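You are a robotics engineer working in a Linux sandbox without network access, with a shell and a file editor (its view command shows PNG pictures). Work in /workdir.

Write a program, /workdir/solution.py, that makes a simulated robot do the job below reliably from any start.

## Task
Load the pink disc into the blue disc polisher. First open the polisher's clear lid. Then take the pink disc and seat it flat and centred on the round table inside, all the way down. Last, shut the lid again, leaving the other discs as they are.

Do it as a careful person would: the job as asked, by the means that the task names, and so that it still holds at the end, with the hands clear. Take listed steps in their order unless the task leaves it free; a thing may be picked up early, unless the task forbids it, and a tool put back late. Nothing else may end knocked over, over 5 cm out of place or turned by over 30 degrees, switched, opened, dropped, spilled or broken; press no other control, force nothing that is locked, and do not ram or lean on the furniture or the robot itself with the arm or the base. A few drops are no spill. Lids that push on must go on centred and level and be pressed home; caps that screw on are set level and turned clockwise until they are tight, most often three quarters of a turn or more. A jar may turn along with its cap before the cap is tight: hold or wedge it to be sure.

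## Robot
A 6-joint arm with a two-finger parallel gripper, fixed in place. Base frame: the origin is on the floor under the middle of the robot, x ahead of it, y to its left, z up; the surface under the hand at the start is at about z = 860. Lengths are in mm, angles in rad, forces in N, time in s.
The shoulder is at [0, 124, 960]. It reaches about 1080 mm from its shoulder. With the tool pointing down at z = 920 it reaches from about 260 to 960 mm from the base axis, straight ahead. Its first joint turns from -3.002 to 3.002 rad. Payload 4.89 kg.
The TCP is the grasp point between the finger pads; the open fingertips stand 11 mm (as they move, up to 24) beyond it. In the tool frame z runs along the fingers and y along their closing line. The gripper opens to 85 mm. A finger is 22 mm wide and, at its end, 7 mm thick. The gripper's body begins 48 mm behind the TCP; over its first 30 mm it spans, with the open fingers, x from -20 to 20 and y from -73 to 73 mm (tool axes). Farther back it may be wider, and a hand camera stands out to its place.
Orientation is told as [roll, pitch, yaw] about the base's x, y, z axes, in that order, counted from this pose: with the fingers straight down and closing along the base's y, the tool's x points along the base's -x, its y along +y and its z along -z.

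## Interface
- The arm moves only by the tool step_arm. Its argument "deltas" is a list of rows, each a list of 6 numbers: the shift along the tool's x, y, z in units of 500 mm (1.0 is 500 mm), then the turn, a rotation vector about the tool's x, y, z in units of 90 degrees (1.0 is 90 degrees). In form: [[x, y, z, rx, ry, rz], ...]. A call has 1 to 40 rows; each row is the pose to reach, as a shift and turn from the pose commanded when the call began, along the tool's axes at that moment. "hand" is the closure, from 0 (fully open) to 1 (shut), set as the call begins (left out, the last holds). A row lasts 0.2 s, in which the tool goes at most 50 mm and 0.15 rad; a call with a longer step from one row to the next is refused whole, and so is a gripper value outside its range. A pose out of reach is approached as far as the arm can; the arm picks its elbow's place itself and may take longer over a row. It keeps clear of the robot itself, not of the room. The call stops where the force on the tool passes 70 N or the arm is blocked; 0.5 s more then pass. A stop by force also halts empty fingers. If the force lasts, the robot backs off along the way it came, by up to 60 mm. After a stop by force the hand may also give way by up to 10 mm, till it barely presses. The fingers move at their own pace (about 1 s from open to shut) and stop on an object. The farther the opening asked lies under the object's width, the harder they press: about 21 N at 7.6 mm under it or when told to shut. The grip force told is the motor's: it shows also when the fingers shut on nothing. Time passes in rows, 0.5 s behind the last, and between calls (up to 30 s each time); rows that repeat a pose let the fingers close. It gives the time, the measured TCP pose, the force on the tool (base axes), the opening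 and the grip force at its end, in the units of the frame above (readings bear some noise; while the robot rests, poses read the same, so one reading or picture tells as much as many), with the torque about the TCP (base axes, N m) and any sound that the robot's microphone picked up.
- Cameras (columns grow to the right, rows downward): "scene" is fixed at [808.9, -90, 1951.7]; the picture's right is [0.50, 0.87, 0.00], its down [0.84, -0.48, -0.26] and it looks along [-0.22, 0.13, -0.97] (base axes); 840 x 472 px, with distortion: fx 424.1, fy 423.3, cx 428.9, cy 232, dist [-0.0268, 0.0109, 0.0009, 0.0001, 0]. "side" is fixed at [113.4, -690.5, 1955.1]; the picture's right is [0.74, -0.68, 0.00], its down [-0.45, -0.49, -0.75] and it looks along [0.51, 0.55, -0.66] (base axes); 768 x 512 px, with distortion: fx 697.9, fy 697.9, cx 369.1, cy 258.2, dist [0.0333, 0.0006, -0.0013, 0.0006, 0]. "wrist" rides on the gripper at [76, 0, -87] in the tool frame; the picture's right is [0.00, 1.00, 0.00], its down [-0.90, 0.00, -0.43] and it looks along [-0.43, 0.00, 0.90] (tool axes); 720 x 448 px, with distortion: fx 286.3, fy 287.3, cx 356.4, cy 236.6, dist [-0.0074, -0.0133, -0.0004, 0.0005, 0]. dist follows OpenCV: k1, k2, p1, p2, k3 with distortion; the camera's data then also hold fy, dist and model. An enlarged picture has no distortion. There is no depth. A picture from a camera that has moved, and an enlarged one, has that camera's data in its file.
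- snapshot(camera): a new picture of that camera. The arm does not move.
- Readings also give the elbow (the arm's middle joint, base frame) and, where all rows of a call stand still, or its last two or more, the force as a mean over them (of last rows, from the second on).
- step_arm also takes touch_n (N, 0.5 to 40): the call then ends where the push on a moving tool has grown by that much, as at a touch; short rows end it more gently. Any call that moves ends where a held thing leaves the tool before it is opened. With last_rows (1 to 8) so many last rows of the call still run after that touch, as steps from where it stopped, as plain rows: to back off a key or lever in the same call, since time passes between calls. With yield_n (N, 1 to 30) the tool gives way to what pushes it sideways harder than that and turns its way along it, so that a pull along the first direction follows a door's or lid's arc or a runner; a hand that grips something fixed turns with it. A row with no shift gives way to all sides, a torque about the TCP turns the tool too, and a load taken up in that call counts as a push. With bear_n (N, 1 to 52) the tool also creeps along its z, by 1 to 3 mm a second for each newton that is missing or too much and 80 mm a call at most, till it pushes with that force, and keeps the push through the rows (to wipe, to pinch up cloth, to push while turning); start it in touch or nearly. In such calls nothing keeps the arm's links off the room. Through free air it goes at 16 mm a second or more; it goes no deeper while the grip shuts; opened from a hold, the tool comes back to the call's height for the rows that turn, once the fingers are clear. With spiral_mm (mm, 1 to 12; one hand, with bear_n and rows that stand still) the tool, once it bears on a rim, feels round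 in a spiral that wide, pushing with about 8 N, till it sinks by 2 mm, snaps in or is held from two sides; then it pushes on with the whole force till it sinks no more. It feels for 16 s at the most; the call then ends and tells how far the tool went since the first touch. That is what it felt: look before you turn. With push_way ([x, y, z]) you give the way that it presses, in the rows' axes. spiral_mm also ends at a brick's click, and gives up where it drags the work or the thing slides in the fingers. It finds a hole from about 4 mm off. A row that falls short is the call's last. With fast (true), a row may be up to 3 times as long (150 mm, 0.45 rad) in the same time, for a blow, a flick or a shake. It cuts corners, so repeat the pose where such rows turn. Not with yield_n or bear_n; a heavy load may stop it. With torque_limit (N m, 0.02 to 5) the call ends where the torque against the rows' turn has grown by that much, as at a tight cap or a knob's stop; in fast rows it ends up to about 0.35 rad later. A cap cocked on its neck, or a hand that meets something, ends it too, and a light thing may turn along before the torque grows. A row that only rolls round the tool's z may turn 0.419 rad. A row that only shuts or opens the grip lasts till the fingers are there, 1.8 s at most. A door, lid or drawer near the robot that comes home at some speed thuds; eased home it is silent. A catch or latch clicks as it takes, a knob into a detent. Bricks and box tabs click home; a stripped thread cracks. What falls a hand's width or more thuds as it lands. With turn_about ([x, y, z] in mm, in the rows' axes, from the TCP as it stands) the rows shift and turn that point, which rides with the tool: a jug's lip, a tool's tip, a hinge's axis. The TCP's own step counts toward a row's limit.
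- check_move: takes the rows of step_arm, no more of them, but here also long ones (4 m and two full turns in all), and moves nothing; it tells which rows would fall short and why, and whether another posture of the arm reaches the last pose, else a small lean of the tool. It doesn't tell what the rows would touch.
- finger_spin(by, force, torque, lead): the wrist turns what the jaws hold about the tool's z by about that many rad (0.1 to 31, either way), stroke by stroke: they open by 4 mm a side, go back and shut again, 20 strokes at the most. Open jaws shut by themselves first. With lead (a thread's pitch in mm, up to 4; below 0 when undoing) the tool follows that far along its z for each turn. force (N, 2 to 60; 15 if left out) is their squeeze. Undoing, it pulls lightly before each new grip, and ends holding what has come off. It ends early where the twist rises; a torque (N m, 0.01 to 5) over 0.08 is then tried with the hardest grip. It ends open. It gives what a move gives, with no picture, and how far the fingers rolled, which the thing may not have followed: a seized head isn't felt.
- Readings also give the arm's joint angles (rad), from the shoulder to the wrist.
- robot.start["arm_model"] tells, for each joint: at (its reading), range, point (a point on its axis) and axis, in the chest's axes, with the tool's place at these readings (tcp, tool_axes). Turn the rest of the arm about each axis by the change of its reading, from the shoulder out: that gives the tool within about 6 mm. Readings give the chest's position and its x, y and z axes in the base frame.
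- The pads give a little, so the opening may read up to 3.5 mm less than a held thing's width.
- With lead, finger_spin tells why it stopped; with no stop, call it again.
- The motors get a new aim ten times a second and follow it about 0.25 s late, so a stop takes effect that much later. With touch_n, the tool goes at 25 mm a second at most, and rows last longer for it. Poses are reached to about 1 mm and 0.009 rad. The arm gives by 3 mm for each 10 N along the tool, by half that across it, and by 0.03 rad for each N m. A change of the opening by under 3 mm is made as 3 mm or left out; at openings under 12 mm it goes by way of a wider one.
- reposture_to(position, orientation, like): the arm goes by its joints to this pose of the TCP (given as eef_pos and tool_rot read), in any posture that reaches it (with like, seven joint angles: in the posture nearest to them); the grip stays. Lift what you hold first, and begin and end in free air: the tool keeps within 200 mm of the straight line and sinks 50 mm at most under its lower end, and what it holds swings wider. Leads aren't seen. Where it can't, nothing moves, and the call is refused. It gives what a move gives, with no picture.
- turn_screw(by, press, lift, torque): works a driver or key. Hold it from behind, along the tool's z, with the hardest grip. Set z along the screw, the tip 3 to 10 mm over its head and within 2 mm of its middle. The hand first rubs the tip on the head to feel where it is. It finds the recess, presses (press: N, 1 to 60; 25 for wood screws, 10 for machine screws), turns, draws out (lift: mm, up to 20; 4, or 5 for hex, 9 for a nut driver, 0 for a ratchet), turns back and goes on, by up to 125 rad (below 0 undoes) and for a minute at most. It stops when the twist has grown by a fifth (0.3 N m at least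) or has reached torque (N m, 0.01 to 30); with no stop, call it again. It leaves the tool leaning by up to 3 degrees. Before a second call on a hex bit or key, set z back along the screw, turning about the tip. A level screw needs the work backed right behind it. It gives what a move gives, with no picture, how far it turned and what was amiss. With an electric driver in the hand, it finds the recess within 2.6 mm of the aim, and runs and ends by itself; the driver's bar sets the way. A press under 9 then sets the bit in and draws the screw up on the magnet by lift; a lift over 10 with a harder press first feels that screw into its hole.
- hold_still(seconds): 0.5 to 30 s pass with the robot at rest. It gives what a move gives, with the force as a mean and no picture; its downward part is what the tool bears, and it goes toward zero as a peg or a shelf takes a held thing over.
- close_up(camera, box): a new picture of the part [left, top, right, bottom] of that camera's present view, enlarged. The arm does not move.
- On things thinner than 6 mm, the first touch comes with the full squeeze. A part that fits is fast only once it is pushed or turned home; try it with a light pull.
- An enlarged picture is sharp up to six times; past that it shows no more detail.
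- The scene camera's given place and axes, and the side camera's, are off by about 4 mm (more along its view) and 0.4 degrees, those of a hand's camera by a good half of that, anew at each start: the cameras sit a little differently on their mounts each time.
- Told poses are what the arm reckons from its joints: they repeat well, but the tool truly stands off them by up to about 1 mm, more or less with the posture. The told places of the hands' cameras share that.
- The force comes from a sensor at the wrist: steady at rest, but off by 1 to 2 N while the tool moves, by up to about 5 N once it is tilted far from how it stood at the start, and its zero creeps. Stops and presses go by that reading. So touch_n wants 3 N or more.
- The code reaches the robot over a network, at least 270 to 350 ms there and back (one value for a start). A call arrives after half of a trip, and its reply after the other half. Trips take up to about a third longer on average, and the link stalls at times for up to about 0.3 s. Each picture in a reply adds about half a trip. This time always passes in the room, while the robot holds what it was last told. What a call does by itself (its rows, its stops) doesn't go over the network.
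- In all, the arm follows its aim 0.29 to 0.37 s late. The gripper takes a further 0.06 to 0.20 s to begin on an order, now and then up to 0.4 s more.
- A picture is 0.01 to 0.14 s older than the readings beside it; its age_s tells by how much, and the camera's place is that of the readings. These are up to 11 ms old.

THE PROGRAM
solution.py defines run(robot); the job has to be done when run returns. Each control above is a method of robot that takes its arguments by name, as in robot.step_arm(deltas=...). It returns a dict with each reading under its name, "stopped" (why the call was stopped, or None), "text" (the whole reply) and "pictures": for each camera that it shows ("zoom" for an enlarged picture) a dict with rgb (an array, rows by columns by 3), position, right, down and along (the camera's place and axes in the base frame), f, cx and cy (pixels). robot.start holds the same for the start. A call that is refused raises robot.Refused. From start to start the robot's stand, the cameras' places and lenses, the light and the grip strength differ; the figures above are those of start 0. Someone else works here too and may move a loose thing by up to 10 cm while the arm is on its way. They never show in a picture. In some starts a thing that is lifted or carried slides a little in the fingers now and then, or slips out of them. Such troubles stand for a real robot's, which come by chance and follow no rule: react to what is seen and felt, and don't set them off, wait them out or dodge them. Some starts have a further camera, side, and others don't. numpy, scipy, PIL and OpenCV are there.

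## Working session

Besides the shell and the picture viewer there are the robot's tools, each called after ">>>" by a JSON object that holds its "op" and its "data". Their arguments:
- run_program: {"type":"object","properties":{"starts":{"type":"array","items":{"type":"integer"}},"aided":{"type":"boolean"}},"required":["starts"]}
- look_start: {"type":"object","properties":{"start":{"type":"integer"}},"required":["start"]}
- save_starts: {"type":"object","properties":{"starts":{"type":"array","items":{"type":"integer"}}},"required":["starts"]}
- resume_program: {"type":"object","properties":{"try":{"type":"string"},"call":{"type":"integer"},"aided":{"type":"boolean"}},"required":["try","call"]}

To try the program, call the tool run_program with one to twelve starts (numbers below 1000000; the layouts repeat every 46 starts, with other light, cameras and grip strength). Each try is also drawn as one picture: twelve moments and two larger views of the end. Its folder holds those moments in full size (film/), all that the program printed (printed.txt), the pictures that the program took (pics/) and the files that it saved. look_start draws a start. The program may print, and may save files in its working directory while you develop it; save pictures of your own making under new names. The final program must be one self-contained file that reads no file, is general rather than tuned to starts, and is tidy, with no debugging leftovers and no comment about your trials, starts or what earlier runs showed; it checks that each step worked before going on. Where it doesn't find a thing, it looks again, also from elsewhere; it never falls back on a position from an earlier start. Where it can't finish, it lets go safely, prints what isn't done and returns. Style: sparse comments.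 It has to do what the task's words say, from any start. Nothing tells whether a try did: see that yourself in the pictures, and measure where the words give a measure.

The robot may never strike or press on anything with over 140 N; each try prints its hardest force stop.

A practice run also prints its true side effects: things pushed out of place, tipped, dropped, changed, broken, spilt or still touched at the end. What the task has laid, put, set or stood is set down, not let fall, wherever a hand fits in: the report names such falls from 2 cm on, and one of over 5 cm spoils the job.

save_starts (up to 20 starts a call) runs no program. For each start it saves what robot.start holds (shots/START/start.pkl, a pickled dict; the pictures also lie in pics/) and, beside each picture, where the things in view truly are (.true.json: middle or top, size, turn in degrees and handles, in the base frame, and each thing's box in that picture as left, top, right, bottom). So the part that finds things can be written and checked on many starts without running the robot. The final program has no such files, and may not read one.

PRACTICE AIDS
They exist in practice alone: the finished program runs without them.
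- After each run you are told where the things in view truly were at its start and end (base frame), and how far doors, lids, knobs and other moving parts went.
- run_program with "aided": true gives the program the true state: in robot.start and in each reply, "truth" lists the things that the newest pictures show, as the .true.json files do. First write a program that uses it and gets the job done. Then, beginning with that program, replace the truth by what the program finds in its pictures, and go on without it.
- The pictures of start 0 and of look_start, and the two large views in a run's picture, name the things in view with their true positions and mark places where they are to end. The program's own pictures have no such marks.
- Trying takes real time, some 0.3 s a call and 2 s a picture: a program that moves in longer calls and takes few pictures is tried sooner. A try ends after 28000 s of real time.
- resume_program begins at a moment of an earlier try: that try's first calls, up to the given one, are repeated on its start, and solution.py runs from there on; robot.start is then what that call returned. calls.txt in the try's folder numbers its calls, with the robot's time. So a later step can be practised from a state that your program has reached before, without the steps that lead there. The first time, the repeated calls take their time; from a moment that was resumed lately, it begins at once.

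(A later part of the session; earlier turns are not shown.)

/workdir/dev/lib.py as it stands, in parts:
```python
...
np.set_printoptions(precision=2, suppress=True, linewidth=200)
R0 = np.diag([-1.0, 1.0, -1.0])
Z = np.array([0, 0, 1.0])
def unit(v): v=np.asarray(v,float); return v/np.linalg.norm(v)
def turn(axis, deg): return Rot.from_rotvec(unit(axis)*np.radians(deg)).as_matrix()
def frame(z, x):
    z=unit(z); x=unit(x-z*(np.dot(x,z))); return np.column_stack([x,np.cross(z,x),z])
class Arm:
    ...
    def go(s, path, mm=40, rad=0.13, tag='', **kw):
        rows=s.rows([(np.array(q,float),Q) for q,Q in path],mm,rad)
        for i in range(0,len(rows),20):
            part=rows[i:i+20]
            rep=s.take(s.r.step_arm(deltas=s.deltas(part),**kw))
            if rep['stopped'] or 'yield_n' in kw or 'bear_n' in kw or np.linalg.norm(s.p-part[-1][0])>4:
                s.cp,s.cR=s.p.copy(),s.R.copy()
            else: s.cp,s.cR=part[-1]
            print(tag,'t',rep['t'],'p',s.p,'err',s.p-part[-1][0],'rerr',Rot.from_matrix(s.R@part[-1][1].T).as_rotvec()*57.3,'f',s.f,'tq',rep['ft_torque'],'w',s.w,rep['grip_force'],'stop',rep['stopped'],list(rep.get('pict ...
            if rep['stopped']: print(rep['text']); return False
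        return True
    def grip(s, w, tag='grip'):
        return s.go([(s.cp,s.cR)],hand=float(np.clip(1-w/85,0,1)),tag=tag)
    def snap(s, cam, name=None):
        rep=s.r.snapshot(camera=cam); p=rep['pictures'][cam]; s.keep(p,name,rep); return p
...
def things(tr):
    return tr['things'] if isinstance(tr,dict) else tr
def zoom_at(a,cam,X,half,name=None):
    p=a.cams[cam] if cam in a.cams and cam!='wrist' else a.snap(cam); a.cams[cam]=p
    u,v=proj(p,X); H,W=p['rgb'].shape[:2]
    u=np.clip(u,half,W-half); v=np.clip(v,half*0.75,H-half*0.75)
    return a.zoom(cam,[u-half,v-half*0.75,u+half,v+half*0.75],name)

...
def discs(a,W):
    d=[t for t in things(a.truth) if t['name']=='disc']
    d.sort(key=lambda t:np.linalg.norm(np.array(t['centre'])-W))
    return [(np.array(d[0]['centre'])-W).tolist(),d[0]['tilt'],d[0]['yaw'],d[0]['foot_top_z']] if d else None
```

>>> {"op": "run_program", "data": {"starts": [5,1,2,3,4,6,7,8], "aided": true}}

```text
start 5: the program ran to its end; ended at 23 s after 9 calls; force stops 0; side effects: disc is still touched; picture: runs/009_start5/film.png
truly, at the start (base frame, mm): disc polisher lid middle [747.0, 82.0, 940.0], turned to -0.0 degrees (shut 0.0, open 100.0); disc middle [833.0, -228.0, 926.0], turned -45.0 degrees; disc polisher well top [750.0, 85.0, 917.0], turned -45.0 degrees; disc polisher repair key middle [638.0, 44.0, 939.0], slid to -0.0 (shut 0.0, open 3.0); disc polisher clean key middle [709.0, -27.0, 939.0], slid to -0.0 (shut 0.0, open 3.0); disc copier verify key middle [506.0, 181.0, 1037.0], slid to -0.0 (shut 0.0, open 3.0); disc copier copy key middle [450.0, 238.0, 1037.0], slid to -0.0 (shut 0.0, open 3.0); disc middle [769.0, -292.0, 926.0], turned -45.0 degrees; disc polisher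 middle [736.0, 71.0, 897.0], turned -45.0 degrees; disc middle [801.0, -260.0, 926.0], turned -45.0 degrees; disc copier upper tray middle [516.0, 248.0, 968.0], slid to 0.0 (shut 0.0, open 150.0); disc middle [864.0, -196.0, 926.0], turned -45.0 degrees
truly, at the end (base frame, mm): disc polisher lid middle [747.0, 82.0, 940.0], turned to -0.0 degrees (shut 0.0, open 100.0); disc middle [750.0, 105.0, 1024.0], turned 180.0 degrees; disc polisher well top [750.0, 85.0, 917.0], turned -45.0 degrees; disc polisher clean key middle [709.0, -27.0, 939.0], slid to -0.0 (shut 0.0, open 3.0); disc polisher middle [736.0, 71.0, 897.0], turned -45.0 degrees; disc polisher repair key middle [638.0, 44.0, 939.0], slid to -0.0 (shut 0.0, open 3.0); disc polisher plug middle [950.0, 186.0, 955.0], turned -45.0 degrees; disc polisher cord middle [900.0, 167.0, 876.0]; disc copier verify key middle [506.0, 181.0, 1037.0], slid to -0.0 (shut 0.0, open 3.0); disc middle [896.0, -164.0, 926.0], turned -45.0 degrees; disc copier middle [566.0, 297.0, 980.0], turned -45.0 degrees; disc copier upper tray middle [516.0, 248.0, 968.0], slid to 0.0 (shut 0.0, open 150.0); disc middle [864.0, -196.0, 926.0], turned -45.0 degrees; disc copier plug middle [752.0, 384.0, 955.0], turned -45.0 degrees; disc copier lower tray middle [516.0, 248.0, 898.0], slid to 0.0 (shut 0.0, open 150.0); disc copier copy key middle [450.0, 238.0, 1037.0], slid to -0.0 (shut 0.0, open 3.0)
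truly, parts that move: disc polisher lid turns from 0 (shut) to 100 (open) degrees: -0 at the start, -0 to -0 on the way, -0 at the end; disc polisher repair key slides from 0 (shut) to 3 (open) mm: -0 at the start, -0 to -0 on the way, -0 at the end; disc polisher clean key slides from 0 (shut) to 3 (open) mm: -0 at the start, -0 to -0 on the way, -0 at the end; disc copier verify key slides from 0 (shut) to 3 (open) mm: -0 at the start, -0 to -0 on the way, -0 at the end; disc copier copy key slides from 0 (shut) to 3 (open) mm: -0 at the start, -0 to -0 on the way, -0 at the end; disc copier upper tray slides from 0 (shut) to 150 (open) mm: 0 at the start, 0 to 0 on the way, 0 at the end; transfer bench third top drawer slides from 0 (shut) to 400 (open) mm: 0 at the start, 0 to 0 on the way, 0 at the end; disc copier lower tray slides from 0 (shut) to 150 (open) mm: 0 at the start, 0 to 0 on the way, 0 at the end
over t 4.7 p [ 752.5 -308.1 1175.4] err [-0.54 -0.14 -0.26] rerr [0.03 0.06 0.1 ] f [-0.7 -0.6 -0.5] tq [0.08, -0.11, 0.0] w 24.3 0.0 stop None [] 
over t 6.7 p [ 828.3 -232.2 1035.4] err [-0.63 -0.13 -0.45] rerr [0.03 0.06 0.1 ] f [-0.2 -0.8 -0.6] tq [0.13, -0.04, 0.01] w 24.3 0.0 stop None [] 
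down t 8.7 p [ 830.6 -230.4  975.8] err [-0.55 -0.55 -0.13] rerr [ 0.07 -0.07  0.1 ] f [-1.  -0.8  0. ] tq [0.1, -0.13, 0.01] w 24.3 0.1 stop None [] 
grip t 10.5 p [ 830.6 -230.3  975.9] err [-0.55 -0.45 -0.03] rerr [ 0.07 -0.07 -0.01] f [-0.7 -0.1 -0.1] tq [0.1, -0.18, -0.02] w 1.5 33.7 stop None [] 
lift t 12.3 p [ 829.2 -231.7 1025.6] err [-0.1   0.   -0.26] rerr [-0.01  0.01  0.1 ] f [-0.5 -0.6 -0.2] tq [0.09, -0.07, -0.01] w 2.1 33.7 stop None [] 
lift t 14.4 p [ 825.3 -235.6 1124.6] err [-0.3  -0.2  -1.13] rerr [0.07 0.1  0.1 ] f [-0.4 -1.3 -0.5] tq [0.18, -0.06, 0.0] w 2.1 34.4 stop None [] 
turn t 19.2 p [ 765.2 -195.8 1145.5] err [-0.4  -0.4  -0.23] rerr [ 0.11 -0.    0.  ] f [ 0.  -1.  -0.7] tq [0.15, 0.0, 0.01] w 2.1 33.9 stop None [] 
carry t 22.0 p [ 749.3   63.6 1062.6] err [-0.7   0.35 -0.  ] rerr [ 0.01 -0.11  0.  ] f [-2.1 -1.6 -0.6] tq [0.16, -0.23, -0.2] w 2.1 33.6 stop None [] 
   inhand [-0.62 -1.   56.6 ] [750.0, 105.0, 1024.0] 42 180.0

start 1: the program ran to its end; ended at 23 s after 9 calls; force stops 0; side effects: disc is still touched; picture: runs/009_start1/film.png
truly, at the start (base frame, mm): disc polisher lid middle [782.0, 189.0, 940.0], turned to -0.0 degrees (shut 0.0, open 100.0); disc middle [868.0, -122.0, 926.0], turned -45.0 degrees; disc polisher well top [785.0, 191.0, 917.0], turned -45.0 degrees; disc copier verify key middle [542.0, 287.0, 1037.0], slid to -0.0 (shut 0.0, open 3.0); disc copier copy key middle [485.0, 344.0, 1037.0], slid to -0.0 (shut 0.0, open 3.0); disc copier upper tray middle [552.0, 354.0, 968.0], slid to 0.0 (shut 0.0, open 150.0)
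truly, at the end (base frame, mm): disc polisher lid middle [782.0, 189.0, 940.0], turned to -0.0 degrees (shut 0.0, open 100.0); disc middle [784.0, 219.0, 1019.0], turned -180.0 degrees; disc polisher well top [785.0, 191.0, 917.0], turned -45.0 degrees; disc polisher clean key middle [744.0, 79.0, 939.0], slid to -0.0 (shut 0.0, open 3.0); disc polisher middle [771.0, 177.0, 897.0], turned -45.0 degrees; disc polisher repair key middle [673.0, 150.0, 939.0], slid to -0.0 (shut 0.0, open 3.0); disc polisher plug middle [985.0, 292.0, 955.0], turned -45.0 degrees; disc polisher cord middle [936.0, 273.0, 876.0]; disc copier verify key middle [542.0, 287.0, 1037.0], slid to -0.0 (shut 0.0, open 3.0); disc middle [931.0, -58.0, 926.0], turned -45.0 degrees; disc copier middle [601.0, 403.0, 980.0], turned -45.0 degrees; disc copier upper tray middle [552.0, 354.0, 968.0], slid to 0.0 (shut 0.0, open 150.0); disc middle [900.0, -90.0, 926.0], turned -45.0 degrees; disc copier plug middle [787.0, 490.0, 955.0], turned -45.0 degrees; disc copier lower tray middle [552.0, 354.0, 898.0], slid to 0.0 (shut 0.0, open 150.0); disc copier copy key middle [485.0, 344.0, 1037.0], slid to -0.0 (shut 0.0, open 3.0)
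truly, parts that move: disc polisher lid turns from 0 (shut) to 100 (open) degrees: -0 at the start, -0 to -0 on the way, -0 at the end; disc copier verify key slides from 0 (shut) to 3 (open) mm: -0 at the start, -0 to -0 on the way, -0 at the end; disc copier copy key slides from 0 (shut) to 3 (open) mm: -0 at the start, -0 to -0 on the way, -0 at the end; disc copier upper tray slides from 0 (shut) to 150 (open) mm: 0 at the start, 0 to 0 on the way, 0 at the end; disc polisher clean key slides from 0 (shut) to 3 (open) mm: -0 at the start, -0 to -0 on the way, -0 at the end; disc polisher repair key slides from 0 (shut) to 3 (open) mm: -0 at the start, -0 to -0 on the way, -0 at the end; transfer bench third top drawer slides from 0 (shut) to 400 (open) mm: 0 at the start, 0 to 0 on the way, 0 at the end; disc copier lower tray slides from 0 (shut) to 150 (open) mm: 0 at the start, 0 to 0 on the way, 0 at the end
over t 4.7 p [ 787.3 -201.5 1175.7] err [-0.74  0.46  0.04] rerr [ 0.03  0.14 -0.13] f [-1.5 -0.9  0.2] tq [0.14, -0.21, 0.0] w 24.5 0.1 stop None [] 
over t 6.6 p [ 864.2 -125.3 1035.8] err [ 0.27  0.77 -0.05] rerr [-0.05  0.06 -0.24] f [-1.  -0.2  0.3] tq [0.06, -0.18, 0.02] w 24.5 0.2 stop None [] 
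down t 8.7 p [ 865.7 -122.9  975.7] err [-0.45  0.95 -0.23] rerr [ 0.03  0.14 -0.24] f [-0.1 -0.6  0.7] tq [0.1, -0.02, 0.03] w 24.5 0.1 stop None [] 
grip t 10.5 p [ 865.7 -123.2  976. ] err [-0.45  0.65  0.07] rerr [ 0.03 -0.03 -0.18] f [-0.2 -0.1  0.2] tq [0.07, -0.05, 0.03] w 1.7 23.4 stop None [] 
lift t 12.2 p [ 864.4 -125.5 1025.7] err [ 0.1   0.2  -0.16] rerr [ 0.03 -0.03 -0.18] f [-0.8 -0.6  0.2] tq [0.1, -0.12, 0.01] w 3.1 0.0 stop None [] 
lift t 14.3 p [ 860.2 -129.2 1125.7] err [-0.4   0.2  -0.03] rerr [ 0.03 -0.03 -0.18] f [-0.8 -0.4  0. ] tq [0.07, -0.08, 0.0] w 1.7 23.3 stop None [] 
turn t 19.1 p [ 800.8  -89.2 1145.7] err [ 0.2   0.2  -0.03] rerr [-0.17 -0.11 -0.  ] f [-0.4 -0.8 -0.2] tq [0.13, -0.07, 0.01] w 1.7 23.1 stop None [] 
carry t 21.9 p [ 784.9  170.  1062.3] err [-0.1   0.75 -0.3 ] rerr [-0.1  -0.    0.17] f [ 0.2 -0.9  2.3] tq [-0.08, 0.05, 0.06] w 1.7 23.8 stop None [] 
   inhand [ 0.75  0.73 65.39] [784.0, 219.0, 1019.0] 42 -180.0

start 2: the program ran to its end; ended at 32 s after 15 calls; force stops 0; side effects: disc is still touched; picture: runs/009_start2/film.png
truly, at the start (base frame, mm): disc polisher lid middle [782.0, 118.0, 940.0], turned to -0.0 degrees (shut 0.0, open 100.0); disc middle [868.0, -193.0, 926.0], turned -45.0 degrees; disc polisher well top [785.0, 120.0, 917.0], turned -45.0 degrees; slide scanner scan key middle [306.0, 450.0, 974.0], slid to -0.0 (shut 0.0, open 3.0); disc copier copy key middle [485.0, 273.0, 1037.0], slid to -0.0 (shut 0.0, open 3.0); reel recorder take-up reel middle [186.0, 643.0, 1130.0], turned to 0.0 degrees (shut 0.0, open 360.0); slide scanner middle [346.0, 460.0, 915.0], turned -45.0 degrees; disc copier verify key middle [542.0, 216.0, 1037.0], slid to -0.0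 (shut 0.0, open 3.0); slide scanner film switch middle [309.0, 383.0, 894.0], turned to -0.0 degrees (shut 0.0, open 40.0); photo slide middle [211.0, 395.0, 891.0], turned -45.0 degrees; photo slide middle [188.0, 372.0, 891.0], turned -45.0 degrees; disc copier upper tray middle [552.0, 283.0, 968.0], slid to 0.0 (shut 0.0, open 150.0); photo slide middle [165.0, 349.0, 891.0], turned -45.0 degrees; photo slide middle [143.0, 327.0, 891.0], turned -45.0 degrees; disc copier middle [601.0, 332.0, 980.0], turned -45.0 degrees; slide holder middle [177.0, 361.0, 870.0], turned -45.0 degrees
truly, at the end (base frame, mm): disc polisher lid middle [782.0, 118.0, 940.0], turned to -0.0 degrees (shut 0.0, open 100.0); disc middle [784.0, 135.0, 1029.0], turned 180.0 degrees; disc polisher well top [785.0, 120.0, 917.0], turned -45.0 degrees; disc polisher clean key middle [744.0, 9.0, 939.0], slid to -0.0 (shut 0.0, open 3.0); disc polisher repair key middle [673.0, 79.0, 939.0], slid to -0.0 (shut 0.0, open 3.0); disc polisher middle [771.0, 106.0, 897.0], turned -45.0 degrees; disc polisher plug middle [985.0, 222.0, 955.0], turned -45.0 degrees; disc polisher cord middle [936.0, 202.0, 876.0]; disc copier verify key middle [542.0, 216.0, 1037.0], slid to -0.0 (shut 0.0, open 3.0); disc middle [931.0, -129.0, 926.0], turned -45.0 degrees; disc copier middle [601.0, 332.0, 980.0], turned -45.0 degrees; disc copier upper tray middle [552.0, 283.0, 968.0], slid to 0.0 (shut 0.0, open 150.0); disc middle [899.0, -161.0, 926.0], turned -45.0 degrees; disc copier plug middle [787.0, 420.0, 955.0], turned -45.0 degrees; disc copier lower tray middle [552.0, 283.0, 898.0], slid to 0.0 (shut 0.0, open 150.0); disc copier copy key middle [485.0, 273.0, 1037.0], slid to -0.0 (shut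 0.0, open 3.0)
truly, parts that move: disc polisher lid turns from 0 (shut) to 100 (open) degrees: -0 at the start, -0 to -0 on the way, -0 at the end; slide scanner scan key slides from 0 (shut) to 3 (open) mm: -0 at the start, -0 to -0 on the way, -0 at the end; disc copier copy key slides from 0 (shut) to 3 (open) mm: -0 at the start, -0 to -0 on the way, -0 at the end; reel recorder take-up reel turns from 0 (shut) to 360 (open) degrees: 0 at the start, 0 to 0 on the way, 0 at the end; disc copier verify key slides from 0 (shut) to 3 (open) mm: -0 at the start, -0 to -0 on the way, -0 at the end; slide scanner film switch turns from 0 (shut) to 40 (open) degrees: -0 at the start, -0 to -0 on the way, -0 at the end; disc copier upper tray slides from 0 (shut) to 150 (open) mm: 0 at the start, 0 to 0 on the way, 0 at the end; disc polisher clean key slides from 0 (shut) to 3 (open) mm: -0 at the start, -0 to -0 on the way, -0 at the end
36.1] err [0.67 0.17 0.25] rerr [ 0.07  0.1  -0.13] f [ 0.1 -0.1  0.1] tq [0.01, -0.01, 0.0] w 24.5 0.0 stop None [] 
down t 10.3 p [ 866.  -195.   975.8] err [-0.15 -0.15 -0.13] rerr [ 0.07  0.1  -0.01] f [0.2 0.2 0.3] tq [-0.03, 0.02, -0.01] w 24.5 0.1 stop None [] 
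grip t 12.0 p [ 866.2 -195.   975.9] err [ 0.05 -0.15 -0.03] rerr [ 0.23 -0.07 -0.18] f [1.2 1.2 0.5] tq [0.08, -0.07, -0.07] w 1.4 38.0 stop None [] 
lift t 13.7 p [ 864.3 -197.3 1025.9] err [ 0.   -0.6   0.04] rerr [-0.01  0.01 -0.01] f [ 0.3 -0.1 -0.3] tq [0.02, 0.02, -0.01] w 0.0 32.6 stop stopped in row 4: the held thing left the tool; the commanded pose is now the measured one [] 
t: 13.7
eef_pos: [864.3, -197.3, 1025.9]
tool_rot: [-0.052, 0.0, 2.356]
force: [0.3, -0.1, -0.3]
ft_torque: [0.02, 0.02, -0.01]
grip_width: 0.0
grip_force: 32.6
joint angles: [-0.417, 0.85, 0.0, 0.656, 1.525, 1.522, -2.773]
elbow: [355.0, -123.0, 1240.0]
joints allow a turn about the tool's z of: [5.76, -0.175]
chest position: [0.0, 0.0, 959.9]
chest axes: [[1.0, 0.0, 0.0], [0.0, 1.0, 0.0], [0.0, 0.0, 1.0]]
stopped in row 4: the held thing left the tool; the commanded pose is now the measured one
lift t 15.3 p [ 861.2 -200.4 1126.3] err [0.6  0.   0.57] rerr [-0.01 -0.15 -0.13] f [ 0.  -0.3 -0.4] tq [0.04, 0.0, 0.0] w 0.0 32.9 stop None [] 
   inhand [ -0.84   2.2  200.47] [867.0, -194.0, 926.0] 95 -45.0
over t 17.3 p [ 863.9 -196.5 1036.5] err [-0.03  0.57  0.65] rerr [ 0.11  0.06 -0.01] f [ 0.  -0.3  0.3] tq [0.03, -0.02, 0.01] w 24.1 0.1 stop None [] 
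down t 19.2 p [ 866.4 -194.4  975.9] err [ 0.25  0.45 -0.03] rerr [ 0.11  0.06 -0.01] f [ 0.3 -0.4  0.4] tq [0.05, 0.04, 0.0] w 24.1 0.1 stop None [] 
grip t 20.9 p [ 866.4 -194.4  975.9] err [ 0.25  0.45 -0.03] rerr [ 0.07 -0.07 -0.01] f [ 0.5 -0.3  0.4] tq [0.06, 0.04, 0.0] w 1.4 38.2 stop None [] 
lift t 22.6 p [ 864.1 -196.5 1025.8] err [-0.2   0.2  -0.06] rerr [ 0.11  0.06 -0.07] f [ 0.2 -0.2 -0.3] tq [0.01, 0.01, -0.01] w 1.4 37.6 stop None [] 
lift t 24.5 p [ 860.3 -200.2 1125.9] err [-0.3   0.2   0.17] rerr [ 0.03 -0.03 -0.07] f [ 0.1 -0.1 -0.3] tq [0.02, 0.02, 0.01] w 1.4 38.6 stop None [] 
turn t 29.2 p [ 800.6 -160.1 1145.5] err [ 0.    0.3  -0.23] rerr [ 0.11 -0.23  0.11] f [ 0.7 -0.3 -0.4] tq [0.05, 0.09, 0.0] w 1.4 38.1 stop None [] 
carry t 31.9 p [ 784.9   98.2 1063.3] err [-0.1  -0.05  0.7 ] rerr [ 0.13 -0.23  0.  ] f [-1.8 -2.7  1.2] tq [0.08, -0.19, -0.2] w 1.4 38.0 stop None [] 
   inhand [ 1.04 -0.98 50.29] [784.0, 135.0, 1029.0] 42 180.0

start 3: the program ran to its end; ended at 22 s after 9 calls; force stops 0; side effects: disc is still touched; picture: runs/009_start3/film.png
truly, at the start (base frame, mm): disc polisher lid middle [712.0, 118.0, 940.0], turned to -0.0 degrees (shut 0.0, open 100.0); disc middle [797.0, -193.0, 926.0], turned -45.0 degrees; disc polisher well top [714.0, 120.0, 917.0], turned -45.0 degrees; disc copier verify key middle [471.0, 216.0, 1037.0], slid to -0.0 (shut 0.0, open 3.0); disc copier copy key middle [414.0, 273.0, 1037.0], slid to -0.0 (shut 0.0, open 3.0); disc polisher repair key middle [602.0, 79.0, 939.0], slid to -0.0 (shut 0.0, open 3.0)
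truly, at the end (base frame, mm): disc polisher lid middle [712.0, 118.0, 940.0], turned to -0.0 degrees (shut 0.0, open 100.0); disc middle [715.0, 139.0, 1025.0], turned -180.0 degrees; disc polisher well top [714.0, 120.0, 917.0], turned -45.0 degrees; disc polisher clean key middle [673.0, 9.0, 939.0], slid to -0.0 (shut 0.0, open 3.0); disc polisher middle [700.0, 106.0, 897.0], turned -45.0 degrees; disc polisher repair key middle [602.0, 79.0, 939.0], slid to -0.0 (shut 0.0, open 3.0); disc polisher plug middle [914.0, 222.0, 955.0], turned -45.0 degrees; disc polisher cord middle [865.0, 202.0, 876.0]; disc copier verify key middle [471.0, 216.0, 1037.0], slid to -0.0 (shut 0.0, open 3.0); disc middle [861.0, -129.0, 926.0], turned -45.0 degrees; disc copier middle [530.0, 332.0, 980.0], turned -45.0 degrees; disc copier upper tray middle [481.0, 283.0, 968.0], slid to 0.0 (shut 0.0, open 150.0); disc middle [829.0, -161.0, 926.0], turned -45.0 degrees; disc copier plug middle [716.0, 420.0, 955.0], turned -45.0 degrees; disc copier lower tray middle [481.0, 283.0, 898.0], slid to 0.0 (shut 0.0, open 150.0); disc copier copy key middle [414.0, 273.0, 1037.0], slid to -0.0 (shut 0.0, open 3.0)
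truly, parts that move: disc polisher lid turns from 0 (shut) to 100 (open) degrees: -0 at the start, -0 to -0 on the way, -0 at the end; disc copier verify key slides from 0 (shut) to 3 (open) mm: -0 at the start, -0 to -0 on the way, -0 at the end; disc copier copy key slides from 0 (shut) to 3 (open) mm: -0 at the start, -0 to -0 on the way, -0 at the end; disc polisher repair key slides from 0 (shut) to 3 (open) mm: -0 at the start, -0 to -0 on the way, -0 at the end; disc polisher clean key slides from 0 (shut) to 3 (open) mm: -0 at the start, -0 to -0 on the way, -0 at the end; transfer bench third top drawer slides from 0 (shut) to 400 (open) mm: 0 at the start, 0 to 0 on the way, 0 at the end; disc copier upper tray slides from 0 (shut) to 150 (open) mm: 0 at the start, 0 to 0 on the way, 0 at the end; disc copier lower tray slides from 0 (shut) to 150 (open) mm: 0 at the start, 0 to 0 on the way, 0 at the end
over t 4.6 p [ 717.2 -272.7 1175.8] err [0.16 0.26 0.14] rerr [ 0.11  0.05 -0.13] f [-0.3  0.  -0.1] tq [0.0, -0.04, -0.01] w 24.4 0.0 stop None [] 
over t 6.6 p [ 793.3 -197.  1036.1] err [0.37 0.07 0.25] rerr [-0.01  0.18 -0.18] f [-0.5 -0.3  0.2] tq [0.05, -0.07, 0.0] w 24.4 0.0 stop None [] 
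down t 8.5 p [ 795.4 -195.4  976.2] err [ 0.25 -0.55  0.27] rerr [-0.01  0.18 -0.18] f [-0.2 -0.3  0.7] tq [0.03, -0.02, -0.01] w 24.4 0.0 stop None [] 
grip t 10.3 p [ 795.4 -195.4  976.1] err [ 0.25 -0.55  0.17] rerr [ 0.07  0.1  -0.18] f [-0.2  0.   0.6] tq [0.03, -0.07, 0.0] w 2.0 26.3 stop None [] 
lift t 12.0 p [ 793.9 -197.1 1026.2] err [ 0.6  -0.4   0.34] rerr [ 0.03  0.14 -0.18] f [-0.3 -0.3 -0.3] tq [0.04, -0.04, -0.02] w 2.0 26.3 stop None [] 
lift t 14.0 p [ 789.5 -200.9 1125.7] err [-0.1  -0.5  -0.03] rerr [ 0.03  0.14 -0.18] f [-0.3  0.  -0.7] tq [-0.01, -0.05, -0.01] w 2.0 26.1 stop None [] 
turn t 18.7 p [ 729.6 -160.6 1145.9] err [ 0.   -0.2   0.17] rerr [-0.   -0.   -0.06] f [-0.1 -0.4 -0.2] tq [0.06, 0.0, -0.01] w 2.0 26.1 stop None [] 
carry t 21.5 p [ 714.6   97.9 1062.7] err [ 0.6  -0.35  0.1 ] rerr [-0.1  -0.17 -0.  ] f [-1.4  0.8 -3.1] tq [0.19, -0.19, -0.18] w 2.0 26.5 stop None [] 
   inhand [-0.29  0.25 56.51] [715.0, 140.0, 1025.0] 42 -180.0

start 4: the program ran to its end; ended at 22 s after 9 calls; force stops 0; side effects: disc is still touched; picture: runs/009_start4/film.png
truly, at the start (base frame, mm): disc polisher lid middle [747.0, 153.0, 940.0], turned to -0.0 degrees (shut 0.0, open 100.0); disc middle [832.0, -157.0, 926.0], turned -45.0 degrees; disc polisher well top [750.0, 156.0, 917.0], turned -45.0 degrees; disc copier verify key middle [506.0, 252.0, 1037.0], slid to -0.0 (shut 0.0, open 3.0); disc copier copy key middle [450.0, 308.0, 1037.0], slid to -0.0 (shut 0.0, open 3.0); disc polisher repair key middle [638.0, 115.0, 939.0], slid to -0.0 (shut 0.0, open 3.0)
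truly, at the end (base frame, mm): disc polisher lid middle [747.0, 153.0, 940.0], turned to -0.0 degrees (shut 0.0, open 100.0); disc middle [750.0, 179.0, 1021.0], turned 180.0 degrees; disc polisher well top [750.0, 156.0, 917.0], turned -45.0 degrees; disc polisher clean key middle [709.0, 44.0, 939.0], slid to -0.0 (shut 0.0, open 3.0); disc polisher middle [735.0, 142.0, 897.0], turned -45.0 degrees; disc polisher repair key middle [638.0, 115.0, 939.0], slid to -0.0 (shut 0.0, open 3.0); disc polisher plug middle [950.0, 257.0, 955.0], turned -45.0 degrees; disc polisher cord middle [900.0, 237.0, 876.0]; disc copier verify key middle [506.0, 252.0, 1037.0], slid to -0.0 (shut 0.0, open 3.0); disc middle [896.0, -94.0, 926.0], turned -45.0 degrees; disc copier middle [566.0, 368.0, 980.0], turned -45.0 degrees; disc copier upper tray middle [516.0, 318.0, 968.0], slid to 0.0 (shut 0.0, open 150.0); disc middle [864.0, -126.0, 926.0], turned -45.0 degrees; disc copier plug middle [752.0, 455.0, 955.0], turned -45.0 degrees; disc copier lower tray middle [516.0, 318.0, 898.0], slid to 0.0 (shut 0.0, open 150.0); disc copier copy key middle [450.0, 308.0, 1037.0], slid to -0.0 (shut 0.0, open 3.0)
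truly, parts that move: disc polisher lid turns from 0 (shut) to 100 (open) degrees: -0 at the start, -0 to -0 on the way, -0 at the end; disc copier verify key slides from 0 (shut) to 3 (open) mm: -0 at the start, -0 to -0 on the way, -0 at the end; disc copier copy key slides from 0 (shut) to 3 (open) mm: -0 at the start, -0 to -0 on the way, -0 at the end; disc polisher repair key slides from 0 (shut) to 3 (open) mm: -0 at the start, -0 to -0 on the way, -0 at the end; disc polisher clean key slides from 0 (shut) to 3 (open) mm: -0 at the start, -0 to -0 on the way, -0 at the end; transfer bench third top drawer slides from 0 (shut) to 400 (open) mm: 0 at the start, 0 to 0 on the way, 0 at the end; disc copier upper tray slides from 0 (shut) to 150 (open) mm: 0 at the start, 0 to 0 on the way, 0 at the end; disc copier lower tray slides from 0 (shut) to 150 (open) mm: 0 at the start, 0 to 0 on the way, 0 at the end
over t 4.8 p [ 753.  -237.1 1175.3] err [-0.04 -0.14 -0.36] rerr [ 0.03  0.3  -0.01] f [-0.3  0.3  0.1] tq [-0.05, -0.03, 0.01] w 24.3 0.2 stop None [] 
over t 6.7 p [ 828.8 -161.3 1036.1] err [-0.13 -0.23  0.25] rerr [-0.1   0.1  -0.01] f [-0.2 -0.3 -0.6] tq [0.04, -0.06, 0.02] w 24.3 0.1 stop None [] 
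down t 8.7 p [ 831.  -159.   976.2] err [-0.15 -0.15  0.27] rerr [-0.01  0.01 -0.01] f [0.  0.4 0.2] tq [-0.05, 0.0, 0.02] w 24.3 0.1 stop None [] 
grip t 10.4 p [ 830.9 -159.2  976.3] err [-0.25 -0.35  0.37] rerr [-0.1  -0.07 -0.01] f [-0.4  0.4  0.2] tq [-0.06, -0.04, 0.02] w 2.1 25.3 stop None [] 
lift t 12.2 p [ 828.8 -161.2 1026.1] err [-0.5  -0.5   0.24] rerr [-0.01  0.01 -0.01] f [ 0.2  0.2 -0.6] tq [-0.01, 0.02, 0.03] w 2.1 25.1 stop None [] 
lift t 14.1 p [ 824.9 -164.6 1125.1] err [-0.7  -0.2  -0.63] rerr [-0.01  0.01 -0.01] f [-0.3 -0.1 -0.5] tq [0.02, -0.03, 0.02] w 2.1 26.2 stop None [] 
turn t 18.9 p [ 765.3 -124.3 1145.2] err [-0.3   0.1  -0.53] rerr [0.11 0.   0.11] f [-0.1 -0.6 -0.3] tq [0.1, 0.0, 0.01] w 2.1 24.9 stop None [] 
carry t 21.7 p [ 749.6  133.7 1062.9] err [-0.4  -0.55  0.3 ] rerr [-0.22  0.   -0.11] f [-1.6  1.7 -1.9] tq [0.05, -0.17, -0.22] w 2.1 25.8 stop None [] 
   inhand [-0.31 -0.59 61.7 ] [750.0, 179.0, 1021.0] 42 180.0

start 6: the program ran to its end; ended at 22 s after 9 calls; force stops 0; side effects: disc is still touched; picture: runs/009_start6/film.png
truly, at the start (base frame, mm): disc polisher lid middle [782.0, 188.0, 940.0], turned to -0.0 degrees (shut 0.0, open 100.0); disc middle [868.0, -122.0, 926.0], turned -45.0 degrees; disc polisher well top [785.0, 191.0, 917.0], turned -45.0 degrees
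truly, at the end (base frame, mm): disc polisher lid middle [782.0, 188.0, 940.0], turned to -0.0 degrees (shut 0.0, open 100.0); disc middle [785.0, 206.0, 1029.0], turned -180.0 degrees; disc polisher well top [785.0, 191.0, 917.0], turned -45.0 degrees; disc polisher clean key middle [744.0, 79.0, 939.0], slid to -0.0 (shut 0.0, open 3.0); disc polisher middle [771.0, 177.0, 897.0], turned -45.0 degrees; disc polisher repair key middle [673.0, 150.0, 939.0], slid to -0.0 (shut 0.0, open 3.0); disc polisher plug middle [985.0, 292.0, 955.0], turned -45.0 degrees; disc polisher cord middle [936.0, 273.0, 876.0]; disc copier verify key middle [542.0, 287.0, 1037.0], slid to -0.0 (shut 0.0, open 3.0); disc middle [931.0, -59.0, 926.0], turned -45.0 degrees; disc copier middle [601.0, 403.0, 980.0], turned -45.0 degrees; disc copier upper tray middle [552.0, 354.0, 968.0], slid to 0.0 (shut 0.0, open 150.0); disc middle [900.0, -90.0, 926.0], turned -45.0 degrees; disc copier plug middle [787.0, 490.0, 955.0], turned -45.0 degrees; disc copier lower tray middle [552.0, 354.0, 898.0], slid to 0.0 (shut 0.0, open 150.0); disc copier copy key middle [485.0, 344.0, 1037.0], slid to -0.0 (shut 0.0, open 3.0)
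truly, parts that move: disc polisher lid turns from 0 (shut) to 100 (open) degrees: -0 at the start, -0 to -0 on the way, -0 at the end; disc polisher clean key slides from 0 (shut) to 3 (open) mm: -0 at the start, -0 to -0 on the way, -0 at the end; disc polisher repair key slides from 0 (shut) to 3 (open) mm: -0 at the start, -0 to -0 on the way, -0 at the end; transfer bench third top drawer slides from 0 (shut) to 400 (open) mm: 0 at the start, 0 to 0 on the way, 0 at the end; disc copier verify key slides from 0 (shut) to 3 (open) mm: -0 at the start, -0 to -0 on the way, -0 at the end; disc copier upper tray slides from 0 (shut) to 150 (open) mm: 0 at the start, 0 to 0 on the way, 0 at the end; disc copier lower tray slides from 0 (shut) to 150 (open) mm: 0 at the start, 0 to 0 on the way, 0 at the end; disc copier copy key slides from 0 (shut) to 3 (open) mm: -0 at the start, -0 to -0 on the way, -0 at the end
over t 4.7 p [ 788.2 -201.9 1175.7] err [0.16 0.06 0.04] rerr [ 0.07 -0.07 -0.13] f [-0.1  0.1 -0.1] tq [-0.04, 0.0, -0.01] w 24.5 0.1 stop None [] 
over t 6.7 p [ 864.1 -125.6 1036.4] err [0.17 0.47 0.55] rerr [-0.01  0.18 -0.07] f [-0.1  0.7  0.2] tq [-0.12, -0.03, 0.01] w 24.5 0.0 stop None [] 
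down t 8.6 p [ 866.3 -124.2  975.5] err [ 0.15 -0.35 -0.43] rerr [ 0.11  0.06 -0.07] f [0.6 0.4 0.5] tq [-0.07, 0.08, 0.03] w 24.5 0.2 stop None [] 
grip t 10.3 p [ 866.2 -124.2  975.7] err [ 0.05 -0.35 -0.23] rerr [ 0.11  0.06 -0.07] f [0.4 0.5 0.8] tq [-0.09, 0.05, 0.02] w 2.1 16.3 stop None [] 
lift t 12.1 p [ 864.1 -125.9 1025.5] err [-0.2  -0.2  -0.36] rerr [ 0.11  0.06 -0.07] f [-0.4  0.5 -0.7] tq [-0.07, -0.07, 0.0] w 2.1 16.5 stop None [] 
lift t 14.0 p [ 860.1 -129.5 1125.7] err [-0.5  -0.1  -0.03] rerr [ 0.11  0.06 -0.07] f [-0.1 -0.2 -0.1] tq [0.02, -0.01, -0.02] w 2.1 16.1 stop None [] 
turn t 18.7 p [ 800.6  -90.  1145.6] err [ 0.   -0.6  -0.13] rerr [-0.    0.11  0.11] f [-0.2  0.7 -0.6] tq [-0.1, -0.01, -0.01] w 2.1 16.4 stop None [] 
carry t 21.5 p [ 784.5  169.1 1062.7] err [-0.5  -0.15  0.1 ] rerr [-0.1  -0.11 -0.17] f [-0.3 -0.5  0.3] tq [0.09, -0.07, -0.06] w 2.1 16.0 stop None [] 
   inhand [-0.32 -0.26 49.97] [785.0, 206.0, 1029.0] 42 -180.0

start 7: the program ran to its end; ended at 23 s after 9 calls; force stops 0; side effects: disc is still touched; picture: runs/009_start7/film.png
truly, at the start (base frame, mm): disc polisher lid middle [782.0, 118.0, 940.0], turned to -0.0 degrees (shut 0.0, open 100.0); disc middle [868.0, -193.0, 926.0], turned -45.0 degrees; disc polisher well top [785.0, 120.0, 917.0], turned -45.0 degrees; disc copier verify key middle [542.0, 216.0, 1037.0], slid to -0.0 (shut 0.0, open 3.0); disc polisher repair key middle [673.0, 79.0, 939.0], slid to -0.0 (shut 0.0, open 3.0); disc copier copy key middle [485.0, 273.0, 1037.0], slid to -0.0 (shut 0.0, open 3.0); disc polisher clean key middle [744.0, 8.0, 939.0], slid to -0.0 (shut 0.0, open 3.0)
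truly, at the end (base frame, mm): disc polisher lid middle [782.0, 118.0, 940.0], turned to -0.0 degrees (shut 0.0, open 100.0); disc middle [784.0, 135.0, 1029.0], turned -180.0 degrees; disc polisher well top [785.0, 120.0, 917.0], turned -45.0 degrees; disc polisher clean key middle [744.0, 8.0, 939.0], slid to -0.0 (shut 0.0, open 3.0); disc polisher repair key middle [673.0, 79.0, 939.0], slid to -0.0 (shut 0.0, open 3.0); disc polisher middle [771.0, 106.0, 897.0], turned -45.0 degrees; disc polisher plug middle [985.0, 221.0, 955.0], turned -45.0 degrees; disc polisher cord middle [936.0, 202.0, 876.0]; disc copier verify key middle [542.0, 216.0, 1037.0], slid to -0.0 (shut 0.0, open 3.0); disc middle [931.0, -129.0, 926.0], turned -45.0 degrees; disc copier middle [601.0, 332.0, 980.0], turned -45.0 degrees; disc copier upper tray middle [552.0, 283.0, 968.0], slid to 0.0 (shut 0.0, open 150.0); disc middle [899.0, -161.0, 926.0], turned -45.0 degrees; disc copier plug middle [787.0, 419.0, 955.0], turned -45.0 degrees; disc copier lower tray middle [552.0, 283.0, 898.0], slid to 0.0 (shut 0.0, open 150.0); disc copier copy key middle [485.0, 273.0, 1037.0], slid to -0.0 (shut 0.0, open 3.0)
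truly, parts that move: disc polisher lid turns from 0 (shut) to 100 (open) degrees: -0 at the start, -0 to -0 on the way, -0 at the end; disc copier verify key slides from 0 (shut) to 3 (open) mm: -0 at the start, -0 to -0 on the way, -0 at the end; disc polisher repair key slides from 0 (shut) to 3 (open) mm: -0 at the start, -0 to -0 on the way, -0 at the end; disc copier copy key slides from 0 (shut) to 3 (open) mm: -0 at the start, -0 to -0 on the way, -0 at the end; disc polisher clean key slides from 0 (shut) to 3 (open) mm: -0 at the start, -0 to -0 on the way, -0 at the end; transfer bench third top drawer slides from 0 (shut) to 400 (open) mm: 0 at the start, 0 to 0 on the way, 0 at the end; disc copier upper tray slides from 0 (shut) to 150 (open) mm: 0 at the start, 0 to 0 on the way, 0 at the end; disc copier lower tray slides from 0 (shut) to 150 (open) mm: 0 at the start, 0 to 0 on the way, 0 at the end
over t 4.8 p [ 788.1 -273.1 1175.9] err [ 0.06 -0.14  0.24] rerr [-0.06  0.06 -0.13] f [-0.6  0.3 -0.3] tq [-0.05, -0.08, -0.01] w 24.3 0.0 stop None [] 
over t 6.8 p [ 864.  -196.8 1035.5] err [ 0.07  0.27 -0.35] rerr [-0.01  0.1  -0.13] f [ 0.2  0.  -0.5] tq [-0.01, 0.01, 0.01] w 24.3 0.0 stop None [] 
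down t 8.8 p [ 865.9 -195.   975.8] err [-0.25 -0.15 -0.13] rerr [ 0.03 -0.03 -0.13] f [0.4 0.1 0.1] tq [-0.01, 0.06, 0.02] w 24.3 0.0 stop None [] 
grip t 10.8 p [ 866.1 -194.8  975.8] err [-0.05  0.05 -0.13] rerr [ 0.03 -0.03 -0.13] f [ 0.6  0.4 -0.3] tq [0.02, 0.0, 0.04] w 1.5 28.0 stop None [] 
lift t 12.6 p [ 864.  -196.7 1025.4] err [-0.3   0.   -0.46] rerr [ 0.03 -0.03 -0.13] f [ 0.  -0.1 -1. ] tq [0.03, -0.01, 0.01] w 1.5 28.2 stop None [] 
lift t 14.6 p [ 860.5 -200.2 1125.3] err [-0.1   0.2  -0.43] rerr [ 0.03 -0.03 -0.13] f [ 0.3  0.4 -0.2] tq [-0.05, 0.04, -0.01] w 1.5 28.0 stop None [] 
turn t 19.4 p [ 800.2 -160.  1145.3] err [-0.4   0.4  -0.43] rerr [-0.17 -0.    0.11] f [ 0.7  0.3 -0.5] tq [-0.03, 0.08, 0.0] w 1.5 27.8 stop None [] 
carry t 22.2 p [ 784.6   98.6 1062.8] err [-0.4   0.35  0.2 ] rerr [ 0.01 -0.06  0.17] f [ 0.4 -0.7 -1.5] tq [0.17, 0.03, 0.04] w 1.5 27.8 stop None [] 
   inhand [ 0.52 -0.77 49.67] [784.0, 135.0, 1029.0] 42 -180.0

start 8: the program ran to its end; ended at 22 s after 9 calls; force stops 0; side effects: disc is still touched; picture: runs/009_start8/film.png
truly, at the start (base frame, mm): disc polisher lid middle [712.0, 118.0, 940.0], turned to -0.0 degrees (shut 0.0, open 100.0); disc middle [797.0, -193.0, 926.0], turned -45.0 degrees; disc polisher well top [714.0, 120.0, 917.0], turned -45.0 degrees; disc copier copy key middle [414.0, 273.0, 1037.0], slid to -0.0 (shut 0.0, open 3.0); disc copier verify key middle [471.0, 216.0, 1037.0], slid to -0.0 (shut 0.0, open 3.0); disc copier upper tray middle [481.0, 283.0, 968.0], slid to 0.0 (shut 0.0, open 150.0); disc copier middle [530.0, 332.0, 980.0], turned -45.0 degrees; disc copier lower tray middle [481.0, 283.0, 898.0], slid to 0.0 (shut 0.0, open 150.0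); disc polisher repair key middle [602.0, 79.0, 939.0], slid to -0.0 (shut 0.0, open 3.0)
truly, at the end (base frame, mm): disc polisher lid middle [712.0, 118.0, 940.0], turned to -0.0 degrees (shut 0.0, open 100.0); disc middle [714.0, 135.0, 1029.0], turned -180.0 degrees; disc polisher well top [714.0, 120.0, 917.0], turned -45.0 degrees; disc polisher clean key middle [673.0, 9.0, 939.0], slid to -0.0 (shut 0.0, open 3.0); disc polisher repair key middle [602.0, 79.0, 939.0], slid to -0.0 (shut 0.0, open 3.0); disc polisher middle [700.0, 106.0, 897.0], turned -45.0 degrees; disc polisher plug middle [914.0, 222.0, 955.0], turned -45.0 degrees; disc polisher cord middle [865.0, 202.0, 876.0]; disc copier verify key middle [471.0, 216.0, 1037.0], slid to -0.0 (shut 0.0, open 3.0); disc middle [861.0, -129.0, 926.0], turned -45.0 degrees; disc copier middle [530.0, 332.0, 980.0], turned -45.0 degrees; disc copier upper tray middle [481.0, 283.0, 968.0], slid to 0.0 (shut 0.0, open 150.0); disc middle [829.0, -161.0, 926.0], turned -45.0 degrees; disc copier plug middle [716.0, 420.0, 955.0], turned -45.0 degrees; disc copier lower tray middle [481.0, 283.0, 898.0], slid to 0.0 (shut 0.0, open 150.0); disc stand middle [799.0, -191.0, 880.0], turned -45.0 degrees
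truly, parts that move: disc polisher lid turns from 0 (shut) to 100 (open) degrees: -0 at the start, -0 to -0 on the way, -0 at the end; disc copier copy key slides from 0 (shut) to 3 (open) mm: -0 at the start, -0 to -0 on the way, -0 at the end; disc copier verify key slides from 0 (shut) to 3 (open) mm: -0 at the start, -0 to -0 on the way, -0 at the end; disc copier upper tray slides from 0 (shut) to 150 (open) mm: 0 at the start, 0 to 0 on the way, 0 at the end; disc copier lower tray slides from 0 (shut) to 150 (open) mm: 0 at the start, 0 to 0 on the way, 0 at the end; disc polisher repair key slides from 0 (shut) to 3 (open) mm: -0 at the start, -0 to -0 on the way, -0 at the end; disc polisher clean key slides from 0 (shut) to 3 (open) mm: -0 at the start, -0 to -0 on the way, -0 at the end; transfer bench third top drawer slides from 0 (shut) to 400 (open) mm: 0 at the start, 0 to 0 on the way, 0 at the end
over t 4.7 p [ 716.6 -273.3 1176. ] err [-0.44 -0.34  0.34] rerr [ 0.15  0.01 -0.01] f [-0.2 -0.1  0.2] tq [-0.01, -0.03, 0.0] w 24.6 0.0 stop None [] 
over t 6.7 p [ 792.4 -196.6 1036. ] err [-0.53  0.47  0.15] rerr [ 0.07  0.1  -0.13] f [0.4 0.7 0.3] tq [-0.1, 0.03, 0.01] w 24.6 0.0 stop None [] 
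down t 8.7 p [ 795.  -194.6  975.7] err [-0.15  0.25 -0.23] rerr [ 0.15  0.01 -0.07] f [ 0.2 -0.1  0.4] tq [0.0, 0.03, 0.02] w 24.6 0.1 stop None [] 
grip t 10.4 p [ 795.  -194.6  975.9] err [-0.15  0.25 -0.03] rerr [ 0.07 -0.07 -0.07] f [ 0.3 -0.1  0.4] tq [0.0, 0.06, 0.01] w 1.6 18.6 stop None [] 
lift t 12.2 p [ 792.9 -196.7 1025.9] err [-0.4   0.    0.04] rerr [ 0.07 -0.07 -0.07] f [-0.1  0.4 -0.2] tq [-0.06, -0.01, -0.01] w 1.6 18.5 stop None [] 
lift t 14.1 p [ 789.2 -200.2 1125.9] err [-0.4   0.2   0.17] rerr [ 0.15  0.01 -0.07] f [ 0.1  0.5 -0.3] tq [-0.07, 0.03, -0.01] w 1.6 18.2 stop None [] 
turn t 18.9 p [ 729.2 -160.2 1146.2] err [-0.4   0.2   0.47] rerr [ 0.23  0.17 -0.  ] f [ 0.5  0.3 -0.5] tq [-0.03, 0.05, 0.01] w 1.6 18.6 stop None [] 
carry t 21.7 p [ 714.1   98.  1062.8] err [ 0.1  -0.25  0.2 ] rerr [-0.1   0.11  0.11] f [1.6 3.7 5.7] tq [-0.96, 0.18, 0.18] w 1.6 18.5 stop None [] 
   inhand [-0.04 -0.27 50.11] [714.0, 135.0, 1029.0] 42 -180.0
```

```bash
cd /workdir/dev; python3 - <<'E'
s=open('lib.py').read()
s=s.replace("R0 = np.diag","""import builtins
def print(*a,**k):
    with open('log.txt','a') as f: builtins.print(*a,file=f,**k)
R0 = np.diag""",1)
s=s.replace("""print(tag,'t',rep['t'],'p',s.p,'err',s.p-part[-1][0],'rerr',Rot.from_matrix(s.R@part[-1][1].T).as_rotvec()*57.3,'f',s.f,'tq',rep['ft_torque'],'w',s.w,rep['grip_force'],'stop',rep['stopped'],list(rep.get('pictures',{})), rep.get('sound',''))""",
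"""print(tag,rep['t'],s.p,'err %.1f'%np.linalg.norm(s.p-part[-1][0]),'f',s.f,'w',s.w,rep['grip_force'],rep['stopped'] or '',rep.get('sound',''))""")
s=s.replace("print(rep['text']); return False","return False")
open('lib.py','w').write(s)
E
cat > e7.py <<'E'
def lidnow(a):
    a.snap('scene')
    return [t['now'] for t in things(a.truth) if t['name']=='disc polisher lid']
def run(robot):
    a=Arm(robot)
    th={t['name']:t for t in things(robot.start['truth'])}
    W=np.array(th['disc polisher well']['top']); u=unit([1,1,0]); v=unit([-1,1,0]); D=W+np.array([83,-313,9.])
    P=W+u*79+Z*20; H=W-u*64+Z*49
    def hand(th, back=0):
        bar=P+turn(v,th)@(H-P)
        pitch=55+th*0.37
        z=u*np.cos(np.radians(pitch))-Z*np.sin(np.radians(pitch))
        zz=z*np.cos(np.radians(28))-v*np.sin(np.radians(28))
        return bar-zz*14-z*back, frame(zz,v)
    a.go([hand(0,200),hand(0,30)],hand=1-21/85,tag='pre')
    a.go([hand(0)],tag='in',touch_n=8)
    a.grip(4)
    for t0 in range(0,100,50):
        a.go([hand(t) for t in np.arange(t0+3,min(t0+50,98)+.1,3)],tag=f'lid{t0}')
        print(lidnow(a))
    zoom_at(a,'scene',P+Z*120,70,'s_open')
    a.grip(20)
    a.go([hand(98,26)],tag='out')
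    a.go([(a.cp+Z*15-u*40,a.cR),(a.cp-u*160+Z*40,a.cR)],tag='away')
    print(lidnow(a))
    up=turn(v,-1)@Z
    Rg=frame(-up,-v); D=D+u*2
    a.go([(D+up*200-u*50,Rg)],hand=1-24/85,tag='over')
    for k in range(3):
        a.go([(D+up*110,Rg)],hand=1-24/85,tag='over')
        a.go([(D+up*42,Rg)],tag='down',mm=15)
        a.grip(0)
        a.go([(D+up*90,Rg)],tag='lift',mm=15)
        if a.w<0.5: continue
        a.go([(D+up*210,Rg)],tag='lift',mm=30)
        if a.w>0.5: break
    d=np.array([0,1.,0]); x=np.cross(Z,d)
    Rv=frame(-Z,x)
    a.go([(W+d*10+Z*215,Rv),(W+d*10+Z*140,Rv)],tag='carry')
    a.go([(W+d*10+Z*95,Rv)],tag='touch',mm=2,touch_n=4)
    a.snap('scene'); print(discs(a,W), 'tcp above',a.p[2]-W[2])
E
cat lib.py e7.py > ../solution.py
```

```text
(no output)
```

>>> {"op": "run_program", "data": {"starts": [6], "aided": true}}

```text
start 6: the program ran to its end; ended at 52 s after 25 calls; force stops 0; side effects: disc is still touched; picture: runs/010_start6/film.png
truly, at the start (base frame, mm): disc polisher lid middle [782.0, 188.0, 940.0], turned to -0.0 degrees (shut 0.0, open 100.0); disc middle [868.0, -122.0, 926.0], turned -45.0 degrees; disc polisher well top [785.0, 191.0, 917.0], turned -45.0 degrees
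truly, at the end (base frame, mm): disc polisher lid middle [849.0, 255.0, 1019.0], turned to 96.1 degrees (shut 0.0, open 100.0); disc middle [786.0, 201.0, 977.0], turned -180.0 degrees; disc polisher well top [785.0, 191.0, 917.0], turned -45.0 degrees; disc polisher table middle [785.0, 191.0, 914.0], turned to 0.3 degrees (shut 0.0, open 360.0); disc polisher middle [771.0, 177.0, 897.0], turned -45.0 degrees; disc polisher repair key middle [673.0, 150.0, 939.0], slid to -0.0 (shut 0.0, open 3.0); disc polisher clean key middle [744.0, 79.0, 939.0], slid to -0.0 (shut 0.0, open 3.0); disc polisher cord middle [936.0, 273.0, 876.0]; disc polisher plug middle [985.0, 292.0, 955.0], turned -45.0 degrees; disc copier verify key middle [542.0, 287.0, 1037.0], slid to -0.0 (shut 0.0, open 3.0); disc copier middle [601.0, 403.0, 980.0], turned -45.0 degrees; disc copier upper tray middle [552.0, 354.0, 968.0], slid to 0.0 (shut 0.0, open 150.0); disc copier plug middle [787.0, 490.0, 955.0], turned -45.0 degrees; disc copier lower tray middle [552.0, 354.0, 898.0], slid to 0.0 (shut 0.0, open 150.0); disc middle [931.0, -59.0, 926.0], turned -45.0 degrees; disc copier cord middle [752.0, 481.0, 879.0]
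truly, parts that move: disc polisher lid turns from 0 (shut) to 100 (open) degrees: -0 at the start, -0 to 98.4 on the way, 96.1 at the end; disc polisher repair key slides from 0 (shut) to 3 (open) mm: -0 at the start, -0 to -0 on the way, -0 at the end; disc polisher clean key slides from 0 (shut) to 3 (open) mm: -0 at the start, -0 to -0 on the way, -0 at the end; disc copier verify key slides from 0 (shut) to 3 (open) mm: -0 at the start, -0 to -0 on the way, -0 at the end; disc copier upper tray slides from 0 (shut) to 150 (open) mm: 0 at the start, 0 to 0 on the way, 0 at the end; disc copier lower tray slides from 0 (shut) to 150 (open) mm: 0 at the start, 0 to 0 on the way, 0 at the end; disc copier copy key slides from 0 (shut) to 3 (open) mm: -0 at the start, -0 to -0 on the way, -0 at the end; disc polisher table turns from 0 (shut) to 360 (open) degrees: -0 at the start, -0.1 to 0.3 on the way, 0.3 at the end
```

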